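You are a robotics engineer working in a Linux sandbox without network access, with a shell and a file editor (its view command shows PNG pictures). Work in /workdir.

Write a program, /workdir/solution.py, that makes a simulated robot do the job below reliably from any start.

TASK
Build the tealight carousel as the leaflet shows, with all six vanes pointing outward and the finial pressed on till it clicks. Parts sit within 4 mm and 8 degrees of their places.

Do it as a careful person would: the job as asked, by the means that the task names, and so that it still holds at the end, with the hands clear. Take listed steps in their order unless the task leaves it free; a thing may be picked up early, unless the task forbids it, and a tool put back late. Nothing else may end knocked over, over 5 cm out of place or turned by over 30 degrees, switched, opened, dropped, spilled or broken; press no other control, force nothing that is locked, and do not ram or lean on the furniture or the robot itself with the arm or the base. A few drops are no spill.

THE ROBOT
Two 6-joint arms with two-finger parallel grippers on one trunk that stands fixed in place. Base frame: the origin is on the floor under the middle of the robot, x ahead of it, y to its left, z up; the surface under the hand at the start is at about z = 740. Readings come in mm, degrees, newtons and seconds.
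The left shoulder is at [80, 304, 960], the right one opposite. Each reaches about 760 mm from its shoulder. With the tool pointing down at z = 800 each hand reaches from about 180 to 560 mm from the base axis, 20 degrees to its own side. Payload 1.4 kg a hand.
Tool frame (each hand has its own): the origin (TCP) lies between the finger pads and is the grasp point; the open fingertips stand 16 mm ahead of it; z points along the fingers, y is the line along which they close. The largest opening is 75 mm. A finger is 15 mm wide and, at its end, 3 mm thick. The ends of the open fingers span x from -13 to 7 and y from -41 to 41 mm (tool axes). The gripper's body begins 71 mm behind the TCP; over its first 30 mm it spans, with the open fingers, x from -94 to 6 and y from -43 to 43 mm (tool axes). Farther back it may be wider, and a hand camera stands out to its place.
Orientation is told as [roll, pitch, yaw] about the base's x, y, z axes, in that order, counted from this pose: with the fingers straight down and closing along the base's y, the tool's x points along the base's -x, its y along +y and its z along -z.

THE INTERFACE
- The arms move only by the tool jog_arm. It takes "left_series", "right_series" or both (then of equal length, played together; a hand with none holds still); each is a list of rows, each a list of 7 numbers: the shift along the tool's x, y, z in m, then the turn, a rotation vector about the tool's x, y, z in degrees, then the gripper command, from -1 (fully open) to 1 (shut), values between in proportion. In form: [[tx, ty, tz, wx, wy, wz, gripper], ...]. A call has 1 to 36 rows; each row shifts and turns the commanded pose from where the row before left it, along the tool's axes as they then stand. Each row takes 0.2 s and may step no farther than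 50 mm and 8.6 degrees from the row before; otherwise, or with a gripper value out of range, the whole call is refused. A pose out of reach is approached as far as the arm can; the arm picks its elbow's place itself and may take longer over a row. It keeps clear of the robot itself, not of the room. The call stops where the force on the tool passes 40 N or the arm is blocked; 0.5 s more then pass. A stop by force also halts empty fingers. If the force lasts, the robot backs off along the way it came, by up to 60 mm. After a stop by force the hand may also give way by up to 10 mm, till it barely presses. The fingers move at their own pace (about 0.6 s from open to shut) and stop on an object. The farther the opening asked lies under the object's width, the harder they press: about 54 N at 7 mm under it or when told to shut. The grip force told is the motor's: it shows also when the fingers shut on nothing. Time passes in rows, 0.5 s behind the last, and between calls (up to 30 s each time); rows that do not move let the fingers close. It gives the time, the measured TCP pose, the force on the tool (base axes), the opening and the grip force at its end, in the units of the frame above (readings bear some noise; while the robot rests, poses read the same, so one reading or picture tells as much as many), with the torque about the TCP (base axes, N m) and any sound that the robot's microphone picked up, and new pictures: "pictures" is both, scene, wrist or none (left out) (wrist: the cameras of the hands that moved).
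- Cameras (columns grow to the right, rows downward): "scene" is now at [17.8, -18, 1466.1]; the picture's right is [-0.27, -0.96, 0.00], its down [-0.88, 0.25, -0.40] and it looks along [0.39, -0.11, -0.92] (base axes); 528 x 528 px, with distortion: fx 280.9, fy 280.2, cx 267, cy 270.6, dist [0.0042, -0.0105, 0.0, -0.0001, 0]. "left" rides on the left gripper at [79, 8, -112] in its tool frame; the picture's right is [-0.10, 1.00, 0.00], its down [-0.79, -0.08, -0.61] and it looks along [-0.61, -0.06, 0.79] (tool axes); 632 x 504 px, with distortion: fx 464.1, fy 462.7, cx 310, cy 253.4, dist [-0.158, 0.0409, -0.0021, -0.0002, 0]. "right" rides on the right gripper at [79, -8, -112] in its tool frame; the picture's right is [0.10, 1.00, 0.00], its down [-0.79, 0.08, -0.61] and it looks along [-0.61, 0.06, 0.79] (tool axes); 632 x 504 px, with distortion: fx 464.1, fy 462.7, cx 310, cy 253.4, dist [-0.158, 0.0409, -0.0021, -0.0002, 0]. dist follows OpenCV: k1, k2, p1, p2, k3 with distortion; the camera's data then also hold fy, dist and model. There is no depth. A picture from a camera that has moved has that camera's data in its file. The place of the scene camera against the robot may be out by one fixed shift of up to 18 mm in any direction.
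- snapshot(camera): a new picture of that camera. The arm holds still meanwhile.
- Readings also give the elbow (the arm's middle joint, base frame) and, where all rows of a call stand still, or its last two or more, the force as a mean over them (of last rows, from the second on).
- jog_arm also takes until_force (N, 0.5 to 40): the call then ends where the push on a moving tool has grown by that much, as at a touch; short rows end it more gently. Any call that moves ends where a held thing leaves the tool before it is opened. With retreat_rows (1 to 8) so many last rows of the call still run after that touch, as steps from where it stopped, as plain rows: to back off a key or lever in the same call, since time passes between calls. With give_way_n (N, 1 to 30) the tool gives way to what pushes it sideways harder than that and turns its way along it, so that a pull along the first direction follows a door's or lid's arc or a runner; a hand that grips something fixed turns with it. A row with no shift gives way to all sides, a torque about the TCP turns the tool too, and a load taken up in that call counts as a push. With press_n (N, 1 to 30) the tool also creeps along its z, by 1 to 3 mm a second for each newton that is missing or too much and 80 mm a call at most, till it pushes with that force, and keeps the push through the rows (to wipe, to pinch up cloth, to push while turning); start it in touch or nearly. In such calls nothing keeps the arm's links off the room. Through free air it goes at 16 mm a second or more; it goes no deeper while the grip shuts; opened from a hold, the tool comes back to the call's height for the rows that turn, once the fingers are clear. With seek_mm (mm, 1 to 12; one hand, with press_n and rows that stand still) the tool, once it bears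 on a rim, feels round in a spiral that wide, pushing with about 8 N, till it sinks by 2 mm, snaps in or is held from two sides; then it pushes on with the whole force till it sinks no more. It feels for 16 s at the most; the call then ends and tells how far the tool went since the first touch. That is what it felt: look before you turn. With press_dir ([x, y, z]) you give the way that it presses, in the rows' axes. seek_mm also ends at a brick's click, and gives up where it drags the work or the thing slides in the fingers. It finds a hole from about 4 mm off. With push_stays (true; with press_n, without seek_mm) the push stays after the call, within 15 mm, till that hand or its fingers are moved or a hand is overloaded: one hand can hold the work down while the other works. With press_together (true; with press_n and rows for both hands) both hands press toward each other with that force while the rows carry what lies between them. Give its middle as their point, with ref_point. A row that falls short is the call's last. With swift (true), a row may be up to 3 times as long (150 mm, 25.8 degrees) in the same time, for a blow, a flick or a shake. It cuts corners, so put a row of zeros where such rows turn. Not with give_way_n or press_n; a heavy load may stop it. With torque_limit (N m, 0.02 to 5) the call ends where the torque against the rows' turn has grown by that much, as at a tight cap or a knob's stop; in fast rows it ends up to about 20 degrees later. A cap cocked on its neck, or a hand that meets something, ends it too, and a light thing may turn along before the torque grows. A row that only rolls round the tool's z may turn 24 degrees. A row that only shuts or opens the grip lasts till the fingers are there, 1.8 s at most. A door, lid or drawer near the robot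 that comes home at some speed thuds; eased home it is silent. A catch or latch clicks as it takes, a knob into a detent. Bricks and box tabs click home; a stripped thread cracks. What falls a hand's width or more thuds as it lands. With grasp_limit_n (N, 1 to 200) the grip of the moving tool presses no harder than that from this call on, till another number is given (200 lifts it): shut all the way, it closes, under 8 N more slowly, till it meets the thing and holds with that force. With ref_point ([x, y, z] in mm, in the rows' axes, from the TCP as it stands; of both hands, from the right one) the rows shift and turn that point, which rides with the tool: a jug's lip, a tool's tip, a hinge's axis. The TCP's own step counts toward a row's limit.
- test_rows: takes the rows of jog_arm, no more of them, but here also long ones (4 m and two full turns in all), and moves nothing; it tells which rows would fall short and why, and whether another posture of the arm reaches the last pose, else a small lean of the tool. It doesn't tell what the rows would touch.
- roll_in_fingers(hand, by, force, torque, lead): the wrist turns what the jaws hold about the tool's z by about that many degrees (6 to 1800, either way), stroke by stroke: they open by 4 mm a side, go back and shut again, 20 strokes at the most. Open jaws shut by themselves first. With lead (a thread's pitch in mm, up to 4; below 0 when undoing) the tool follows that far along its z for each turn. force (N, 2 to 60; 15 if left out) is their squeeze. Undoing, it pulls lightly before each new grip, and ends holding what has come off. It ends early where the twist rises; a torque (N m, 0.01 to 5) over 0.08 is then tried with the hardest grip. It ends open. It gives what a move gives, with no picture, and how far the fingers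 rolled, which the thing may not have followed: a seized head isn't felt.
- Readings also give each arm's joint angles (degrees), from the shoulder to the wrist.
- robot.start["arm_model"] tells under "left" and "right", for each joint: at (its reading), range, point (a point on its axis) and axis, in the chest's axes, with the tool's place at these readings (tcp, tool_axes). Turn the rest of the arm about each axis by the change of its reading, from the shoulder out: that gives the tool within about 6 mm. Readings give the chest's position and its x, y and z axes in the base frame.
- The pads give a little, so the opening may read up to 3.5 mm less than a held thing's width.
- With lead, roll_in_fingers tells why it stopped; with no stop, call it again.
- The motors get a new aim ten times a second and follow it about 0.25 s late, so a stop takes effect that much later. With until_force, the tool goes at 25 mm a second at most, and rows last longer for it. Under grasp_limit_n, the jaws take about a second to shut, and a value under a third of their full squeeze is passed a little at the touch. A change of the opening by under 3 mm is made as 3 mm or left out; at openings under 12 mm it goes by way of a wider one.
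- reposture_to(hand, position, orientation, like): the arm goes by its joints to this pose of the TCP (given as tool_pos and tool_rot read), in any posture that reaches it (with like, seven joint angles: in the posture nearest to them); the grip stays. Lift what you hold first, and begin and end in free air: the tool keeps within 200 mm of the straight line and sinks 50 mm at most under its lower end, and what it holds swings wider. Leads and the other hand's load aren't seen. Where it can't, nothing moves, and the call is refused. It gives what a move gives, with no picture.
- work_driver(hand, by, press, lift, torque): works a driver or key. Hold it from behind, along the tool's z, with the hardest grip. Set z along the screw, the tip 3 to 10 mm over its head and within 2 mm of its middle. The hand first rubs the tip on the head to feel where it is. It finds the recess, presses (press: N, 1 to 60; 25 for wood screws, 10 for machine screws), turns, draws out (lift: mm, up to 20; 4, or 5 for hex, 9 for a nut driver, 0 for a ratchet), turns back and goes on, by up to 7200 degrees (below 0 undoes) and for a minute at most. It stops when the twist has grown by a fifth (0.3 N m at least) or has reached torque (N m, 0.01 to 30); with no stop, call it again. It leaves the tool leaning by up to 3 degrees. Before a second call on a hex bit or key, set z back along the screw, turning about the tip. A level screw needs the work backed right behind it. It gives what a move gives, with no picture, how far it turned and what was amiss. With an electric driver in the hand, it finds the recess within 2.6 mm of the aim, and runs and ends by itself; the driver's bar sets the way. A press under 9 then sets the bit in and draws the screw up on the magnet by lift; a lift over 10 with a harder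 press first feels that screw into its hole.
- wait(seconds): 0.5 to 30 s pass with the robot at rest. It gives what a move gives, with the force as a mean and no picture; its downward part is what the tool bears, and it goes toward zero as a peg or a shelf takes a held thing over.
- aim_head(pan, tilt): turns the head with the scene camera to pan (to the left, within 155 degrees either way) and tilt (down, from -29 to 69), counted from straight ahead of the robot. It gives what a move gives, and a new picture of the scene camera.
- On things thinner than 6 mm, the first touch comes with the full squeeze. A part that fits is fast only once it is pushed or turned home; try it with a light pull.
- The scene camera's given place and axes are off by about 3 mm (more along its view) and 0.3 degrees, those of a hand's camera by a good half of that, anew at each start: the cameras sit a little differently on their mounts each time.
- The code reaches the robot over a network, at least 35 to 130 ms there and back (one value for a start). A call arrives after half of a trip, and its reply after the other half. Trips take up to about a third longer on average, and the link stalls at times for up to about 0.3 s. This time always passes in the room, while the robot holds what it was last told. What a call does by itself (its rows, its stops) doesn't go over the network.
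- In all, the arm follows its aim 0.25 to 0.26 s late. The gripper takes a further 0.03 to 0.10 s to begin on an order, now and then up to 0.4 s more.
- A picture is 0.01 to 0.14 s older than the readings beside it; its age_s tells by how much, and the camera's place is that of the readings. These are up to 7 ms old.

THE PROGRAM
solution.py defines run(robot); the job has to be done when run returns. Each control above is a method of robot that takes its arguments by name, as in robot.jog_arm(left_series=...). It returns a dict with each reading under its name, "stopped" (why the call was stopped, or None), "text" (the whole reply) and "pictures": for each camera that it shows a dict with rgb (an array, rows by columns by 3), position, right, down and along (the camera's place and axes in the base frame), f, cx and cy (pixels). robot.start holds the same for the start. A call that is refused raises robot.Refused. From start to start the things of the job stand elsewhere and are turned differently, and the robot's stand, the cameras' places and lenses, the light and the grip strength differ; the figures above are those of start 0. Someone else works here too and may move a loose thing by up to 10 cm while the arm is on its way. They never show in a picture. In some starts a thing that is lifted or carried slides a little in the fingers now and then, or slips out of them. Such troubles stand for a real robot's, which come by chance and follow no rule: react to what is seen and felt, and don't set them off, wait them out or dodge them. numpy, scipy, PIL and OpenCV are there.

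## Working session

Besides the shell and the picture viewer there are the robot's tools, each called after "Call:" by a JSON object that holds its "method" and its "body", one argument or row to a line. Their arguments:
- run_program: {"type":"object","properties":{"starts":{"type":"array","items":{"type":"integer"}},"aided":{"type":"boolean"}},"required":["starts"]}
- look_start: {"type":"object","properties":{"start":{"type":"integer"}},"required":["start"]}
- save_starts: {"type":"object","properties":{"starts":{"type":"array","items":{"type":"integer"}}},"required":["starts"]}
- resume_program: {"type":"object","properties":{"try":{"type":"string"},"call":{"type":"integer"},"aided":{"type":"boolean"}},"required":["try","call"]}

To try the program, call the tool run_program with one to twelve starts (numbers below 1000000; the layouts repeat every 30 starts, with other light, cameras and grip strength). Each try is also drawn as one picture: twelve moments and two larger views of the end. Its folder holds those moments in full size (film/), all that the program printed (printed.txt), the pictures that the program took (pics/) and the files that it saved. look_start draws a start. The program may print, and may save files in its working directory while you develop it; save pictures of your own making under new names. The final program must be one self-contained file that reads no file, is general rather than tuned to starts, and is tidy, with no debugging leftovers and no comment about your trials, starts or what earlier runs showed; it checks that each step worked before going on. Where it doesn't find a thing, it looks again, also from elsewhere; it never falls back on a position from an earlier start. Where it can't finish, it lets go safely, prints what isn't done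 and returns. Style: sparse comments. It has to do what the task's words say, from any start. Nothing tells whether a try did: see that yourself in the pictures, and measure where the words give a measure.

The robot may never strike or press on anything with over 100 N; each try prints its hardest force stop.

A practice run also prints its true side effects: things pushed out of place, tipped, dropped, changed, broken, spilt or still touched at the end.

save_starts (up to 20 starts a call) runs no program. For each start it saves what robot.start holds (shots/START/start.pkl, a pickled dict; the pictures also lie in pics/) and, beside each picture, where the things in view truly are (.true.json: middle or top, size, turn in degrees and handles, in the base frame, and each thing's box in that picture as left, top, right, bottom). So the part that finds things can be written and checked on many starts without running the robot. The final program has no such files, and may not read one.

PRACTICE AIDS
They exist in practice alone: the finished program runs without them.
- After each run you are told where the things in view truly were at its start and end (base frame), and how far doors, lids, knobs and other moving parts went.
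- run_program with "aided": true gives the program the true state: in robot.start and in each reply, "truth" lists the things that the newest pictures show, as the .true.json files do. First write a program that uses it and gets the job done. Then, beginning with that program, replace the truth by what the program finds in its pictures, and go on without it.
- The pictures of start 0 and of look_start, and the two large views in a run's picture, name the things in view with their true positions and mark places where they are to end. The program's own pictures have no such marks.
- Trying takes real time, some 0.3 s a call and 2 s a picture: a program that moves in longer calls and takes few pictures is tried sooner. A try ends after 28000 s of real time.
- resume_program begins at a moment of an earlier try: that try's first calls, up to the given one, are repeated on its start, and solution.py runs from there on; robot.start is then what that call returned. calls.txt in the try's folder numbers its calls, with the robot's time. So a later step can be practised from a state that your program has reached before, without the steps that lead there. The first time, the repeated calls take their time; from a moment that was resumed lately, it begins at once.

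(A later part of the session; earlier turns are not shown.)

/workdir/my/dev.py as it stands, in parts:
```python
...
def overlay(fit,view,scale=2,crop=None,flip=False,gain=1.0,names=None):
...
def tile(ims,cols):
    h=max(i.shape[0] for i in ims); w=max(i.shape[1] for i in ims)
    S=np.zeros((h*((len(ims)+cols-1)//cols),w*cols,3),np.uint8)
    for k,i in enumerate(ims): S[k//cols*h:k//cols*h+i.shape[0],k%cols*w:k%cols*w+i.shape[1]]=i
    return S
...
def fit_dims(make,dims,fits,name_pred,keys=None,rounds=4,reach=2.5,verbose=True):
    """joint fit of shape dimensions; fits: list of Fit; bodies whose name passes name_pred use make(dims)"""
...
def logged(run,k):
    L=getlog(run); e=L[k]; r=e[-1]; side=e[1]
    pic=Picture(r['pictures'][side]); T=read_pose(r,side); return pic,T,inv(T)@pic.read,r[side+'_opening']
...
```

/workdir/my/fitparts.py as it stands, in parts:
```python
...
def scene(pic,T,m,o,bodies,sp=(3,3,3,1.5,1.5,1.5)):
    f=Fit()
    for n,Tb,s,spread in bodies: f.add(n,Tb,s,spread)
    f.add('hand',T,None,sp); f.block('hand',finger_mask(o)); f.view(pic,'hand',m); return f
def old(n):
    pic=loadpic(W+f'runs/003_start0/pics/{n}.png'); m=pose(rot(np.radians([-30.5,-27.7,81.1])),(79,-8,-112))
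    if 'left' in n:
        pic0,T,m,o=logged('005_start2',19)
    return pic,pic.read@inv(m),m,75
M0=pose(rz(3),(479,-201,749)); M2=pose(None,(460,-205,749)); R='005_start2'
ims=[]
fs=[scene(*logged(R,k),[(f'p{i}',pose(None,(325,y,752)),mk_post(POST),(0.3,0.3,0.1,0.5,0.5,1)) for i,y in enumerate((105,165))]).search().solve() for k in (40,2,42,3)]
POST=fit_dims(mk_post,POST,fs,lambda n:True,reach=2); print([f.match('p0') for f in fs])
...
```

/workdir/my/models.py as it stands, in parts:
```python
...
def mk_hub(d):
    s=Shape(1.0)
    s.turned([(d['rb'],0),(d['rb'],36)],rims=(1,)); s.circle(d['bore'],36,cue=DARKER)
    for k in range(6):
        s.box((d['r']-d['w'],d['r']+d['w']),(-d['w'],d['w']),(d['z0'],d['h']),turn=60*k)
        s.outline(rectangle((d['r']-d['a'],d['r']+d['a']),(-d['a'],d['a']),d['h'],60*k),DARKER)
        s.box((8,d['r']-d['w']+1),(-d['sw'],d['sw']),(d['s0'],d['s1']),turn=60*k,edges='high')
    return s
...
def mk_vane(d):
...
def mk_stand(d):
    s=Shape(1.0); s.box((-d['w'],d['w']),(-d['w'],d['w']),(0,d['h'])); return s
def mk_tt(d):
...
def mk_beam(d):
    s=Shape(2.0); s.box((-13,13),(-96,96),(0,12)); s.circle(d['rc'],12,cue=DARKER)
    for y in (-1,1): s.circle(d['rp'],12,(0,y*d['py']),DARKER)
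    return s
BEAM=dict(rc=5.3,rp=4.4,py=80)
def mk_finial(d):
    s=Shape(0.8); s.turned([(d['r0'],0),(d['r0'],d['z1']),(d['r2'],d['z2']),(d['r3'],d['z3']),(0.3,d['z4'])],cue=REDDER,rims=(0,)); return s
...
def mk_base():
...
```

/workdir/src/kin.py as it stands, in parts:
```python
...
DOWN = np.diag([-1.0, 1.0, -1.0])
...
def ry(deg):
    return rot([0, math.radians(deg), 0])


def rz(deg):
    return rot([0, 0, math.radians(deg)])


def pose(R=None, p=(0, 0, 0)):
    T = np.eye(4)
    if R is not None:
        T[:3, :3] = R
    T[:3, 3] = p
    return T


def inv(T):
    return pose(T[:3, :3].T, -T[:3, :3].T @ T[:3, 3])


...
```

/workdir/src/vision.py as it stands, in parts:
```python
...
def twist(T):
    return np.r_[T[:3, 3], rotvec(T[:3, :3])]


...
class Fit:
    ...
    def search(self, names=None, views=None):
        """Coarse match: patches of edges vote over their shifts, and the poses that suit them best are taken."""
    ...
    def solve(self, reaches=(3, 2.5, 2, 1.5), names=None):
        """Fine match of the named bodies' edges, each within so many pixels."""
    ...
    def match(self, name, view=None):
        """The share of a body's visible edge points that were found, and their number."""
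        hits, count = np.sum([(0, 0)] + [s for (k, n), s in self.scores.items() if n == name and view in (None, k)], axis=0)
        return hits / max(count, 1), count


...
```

View /workdir/my/a.png

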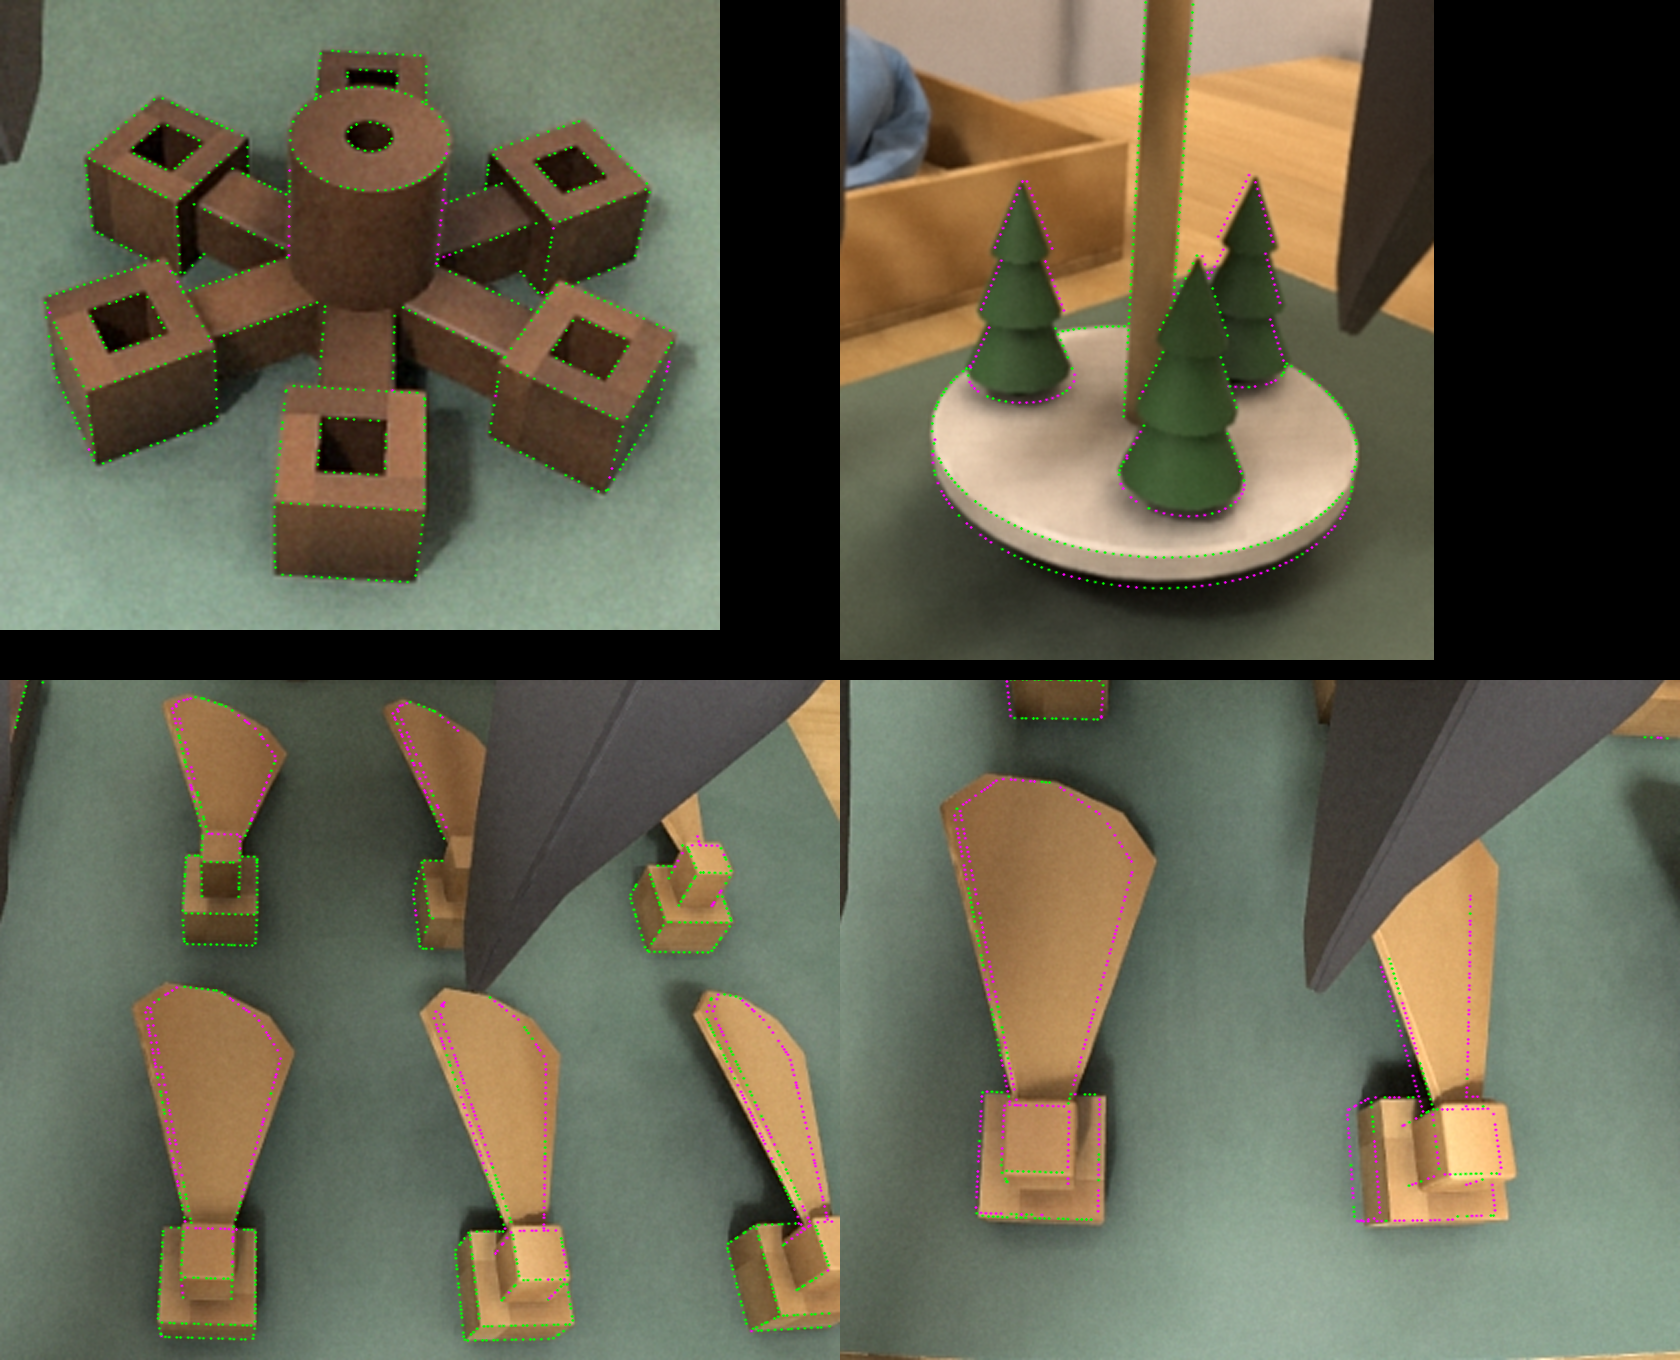

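```bash
cd /workdir; python3 - <<'E'
s=open('my/fitparts.py').read()
open('my/fitcommon.py','w').write(s[:s.index("fs=[scene(*logged(R,k),[(f'p{i}'")])
E
cat > my/fitparts2.py <<'E'
exec(open('/workdir/my/fitcommon.py').read())
HUB.update(r=36,rb=11,bore=3.1,w=9,h=16,a=4.2,sw=5,s1=12)
fs=[scene(*old(n),[('hub',M0@pose(rz(40),(50,195,0)),mk_hub(HUB),(0.3,0.3,0.1,0.1,0.1,1))]).search().solve((5,4,3,3)) for n in ('036_right','038_right','048_left','031_right')]
fs+=[scene(*logged(R,k),[('hub',M2@pose(rz(40),(50,195,0)),mk_hub(HUB),(0.3,0.3,0.1,0.1,0.1,1))]).search().solve((5,4,3,3)) for k in (54,33,28)]
HUB=fit_dims(mk_hub,HUB,fs,lambda n:True,keys=['rb','bore','w','h','a','sw','s1','z0'],reach=2)
TT.update(d0=21,tr=28.5,a0=11.5)
fs=[scene(*logged(R,k),[('tt',pose(rz(0),(480,125,752)),mk_tt(TT),(0.3,0.3,0.1,0.3,0.3,1))]).search().solve((4,3,3)) for k in (6,4,28,18,46,5,44)]
fs+=[scene(*old(n),[('tt',M0@pose(None,(20,330,3)),mk_tt(TT),(0.3,0.3,0.1,0.3,0.3,1))]).search().solve((4,3,3)) for n in ('048_left','051_left','046_left')]
TT=fit_dims(mk_tt,TT,fs,lambda n:True,reach=3,keys=['d0','d1','rs','zs','rp','tr','a0','a1','b0','b1','c0','h0','h3']); print([round(f.match('tt')[0],2) for f in fs])
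ims.append(overlay(fs[0],fs[0].views[0],2.2,(150,30,420,330),True))
VANE.update(bx=6,by=6.5,w0=6,u1=67,w1=27,u2=77,w2=16,u3=80,tilt=35,p=4)
def vanes(M,skip=()): 
    return [(f'v{i}{j}',M@pose(ry(2.6),(x,y,18)),mk_vane(VANE),(0.3,0.3,0.2,0.3,0.5,0.5)) for i,x in enumerate((-150,-25)) for j,y in enumerate((-180,-260,-340)) if (i,j) not in skip]+[(f's{i}{j}',M@pose(None,(x,y,0)),mk_stand(dict(w=12,h=18)),None) for i,x in enumerate((-150,-25)) for j,y in enumerate((-180,-260,-340))]+[('base',M,mk_base(),None)]
fs=[scene(*old(n),vanes(M0)).search().solve() for n in ('020_right','025_right','023_right','028_right')]
fs+=[scene(*logged(R,k),vanes(M2,sk)).search().solve() for k,sk in ((9,()),(11,()),(15,((0,0),)))]
fit_dims(mk_stand,dict(w=12,h=18),fs,lambda n:n[0]=='s',reach=3)
VANE=fit_dims(mk_vane,VANE,fs,lambda n:n[0]=='v',reach=4,keys=['w0','u1','w1','u2','w2','u3','tilt','zb','bx','by','bh'],rounds=5)
VANE=fit_dims(mk_vane,VANE,fs,lambda n:n[0]=='v',reach=2,keys=['w0','u1','w1','u2','w2','u3','tilt','zb','bx','by','bh','t','up'],rounds=4)
print([np.round(twist(inv(M0)@fs[0].poses[f'v0{j}'])*[1,1,1,57,57,57],1) for j in range(3)],[round(f.match('v00')[0],2) for f in fs])
ims+=[overlay(f,f.views[0],2,(0,0,420,340),True) for f in (fs[1],fs[5])]
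for k in (15,18,19,20):
    pic,T,m,o=logged(R,k)
    if k<19:
        f=scene(pic,T,m,o,[],(.01,)*6); f.add('v',T@inv(pose(ry(-20)@DOWN))@pose(None,(0,0,-14)),mk_vane(VANE),(3,1,3,0.5,3,0.5)); f.search().solve()
        print(twist(inv(T@inv(pose(ry(-20)@DOWN)))@f.poses['v'])*[1,1,1,57,57,57]); fv=f
    else:
        f=scene(pic,T,m,o,[('v',fv.poses['v'],mk_vane(VANE),(.5,)*6)],(5,5,5,2,2,2)); f.search().solve()
    if k in (15,19): ims.append(overlay(f,f.views[0],3,(200,80,420,270),True))
fs=[scene(*old(n),[('beam',M0@pose(None,(125,-260,10)),mk_beam(BEAM),(0.3,0.3,0.1,0.1,0.1,.3)),('base',M0,mk_base(),None)]).search().solve() for n in ('018_right',)]
fit_dims(mk_beam,BEAM,fs,lambda n:n=='beam')
fs=[scene(*old(n),[('hub',M0@pose(rz(40),(50,195,0)),mk_hub(HUB),None),('fin',M0@pose(None,(120,270,0)),mk_finial(FIN),(0.5,0.5,0.1,0.1,0.1,1))]).search().solve() for n in ('036_right','038_right','048_left')]
fs+=[scene(*logged(R,k),[('hub',M2@pose(rz(40),(50,195,0)),mk_hub(HUB),None),('tt',pose(rz(0),(480,125,752)),mk_tt(TT),(0.3,0.3,0.1,0.3,0.3,1)),('fin',M2@pose(None,(120,270,0)),mk_finial(FIN),(0.5,0.5,0.1,0.1,0.1,1))]).search().solve() for k in (6,54,28)]
FIN=fit_dims(mk_finial,FIN,fs,lambda n:n=='fin',reach=3)
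ims.append(overlay(fs[3],fs[3].views[0],6,(30,70,130,170),True))
cv2.imwrite(W+'my/a.png',tile(ims,3))
E
python3 my/fitparts2.py; grep -h -A0 -o '"name": "[a-z ]*fin[a-z]*[^}]*' shots/12/pics/*scene.true.json
```

```text
rb=10.94(0.05) bore=3.05(0.09) w=9.05(0.02) h=16.00(0.07) a=4.18(0.03) sw=4.93(0.04) s1=12.46(0.09) z0=0.13(0.10)
d0=21.79(0.44) d1=26.97(0.43) rs=4.39(0.02) zs=192.85(0.39) rp=2.83(0.05) tr=29.96(0.04) a0=11.70(0.06) a1=6.32(0.16) b0=9.56(0.08) b1=3.95(0.11) c0=6.32(0.07) h0=6.74(0.07) h3=51.41(0.20)
[np.float64(0.97), np.float64(0.96), np.float64(0.96), np.float64(0.91), np.float64(0.94), np.float64(0.96), np.float64(0.95), np.float64(0.83), np.float64(0.94), np.float64(0.96)]
w=12.07(0.01) h=18.07(0.05)
w0=4.45(0.06) u1=65.84(0.23) w1=25.85(0.09) u2=75.46(0.25) w2=17.28(0.31) u3=78.62(0.22) tilt=30.00(0.17) zb=10.45(0.11) bx=6.70(0.03) by=6.38(0.02) bh=18.10(0.08)
w0=4.39(0.06) u1=66.12(0.21) w1=25.75(0.07) u2=75.85(0.25) w2=17.06(0.25) u3=78.95(0.24) tilt=28.33(0.14) zb=10.70(0.12) bx=6.70(0.04) by=6.39(0.02) bh=18.19(0.09) t=1.29(0.02) up=-0.58(0.17)
[array([-149.8, -180. ,   18. ,    0. ,    2.6,   -0.1]), array([-149.8, -259.9,   18. ,    0. ,    2.6,   -0.1]), array([-149.8, -339.9,   18. ,   -0. ,    2.6,   -0.2])] [np.float64(0.89), np.float64(0.91), np.float64(0.84), np.float64(0.9), np.float64(0.74), np.float64(0.84), np.float64(0.0)]
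[ -3.09  -1.14 -18.62   0.07   3.32   0.09]
[ -1.95  -0.75 -19.63   0.09   3.09   0.08]
rc=5.19(0.21) rp=4.31(0.17) py=80.13(0.25)
r0=8.69(0.08) z1=11.66(1.53) r2=9.95(0.18) z2=16.40(0.61) r3=7.98(0.37) z3=22.96(0.58) z4=31.79(0.31)
"name": "finial", "centre": [585.0, 104.0, 764.0], "size": [21.0, 21.0, 31.0], "yaw": -91.0, "tilt": 0, "foot_top_z": [749.0, 780.0], "box": [204, 181, 211, 192]
```

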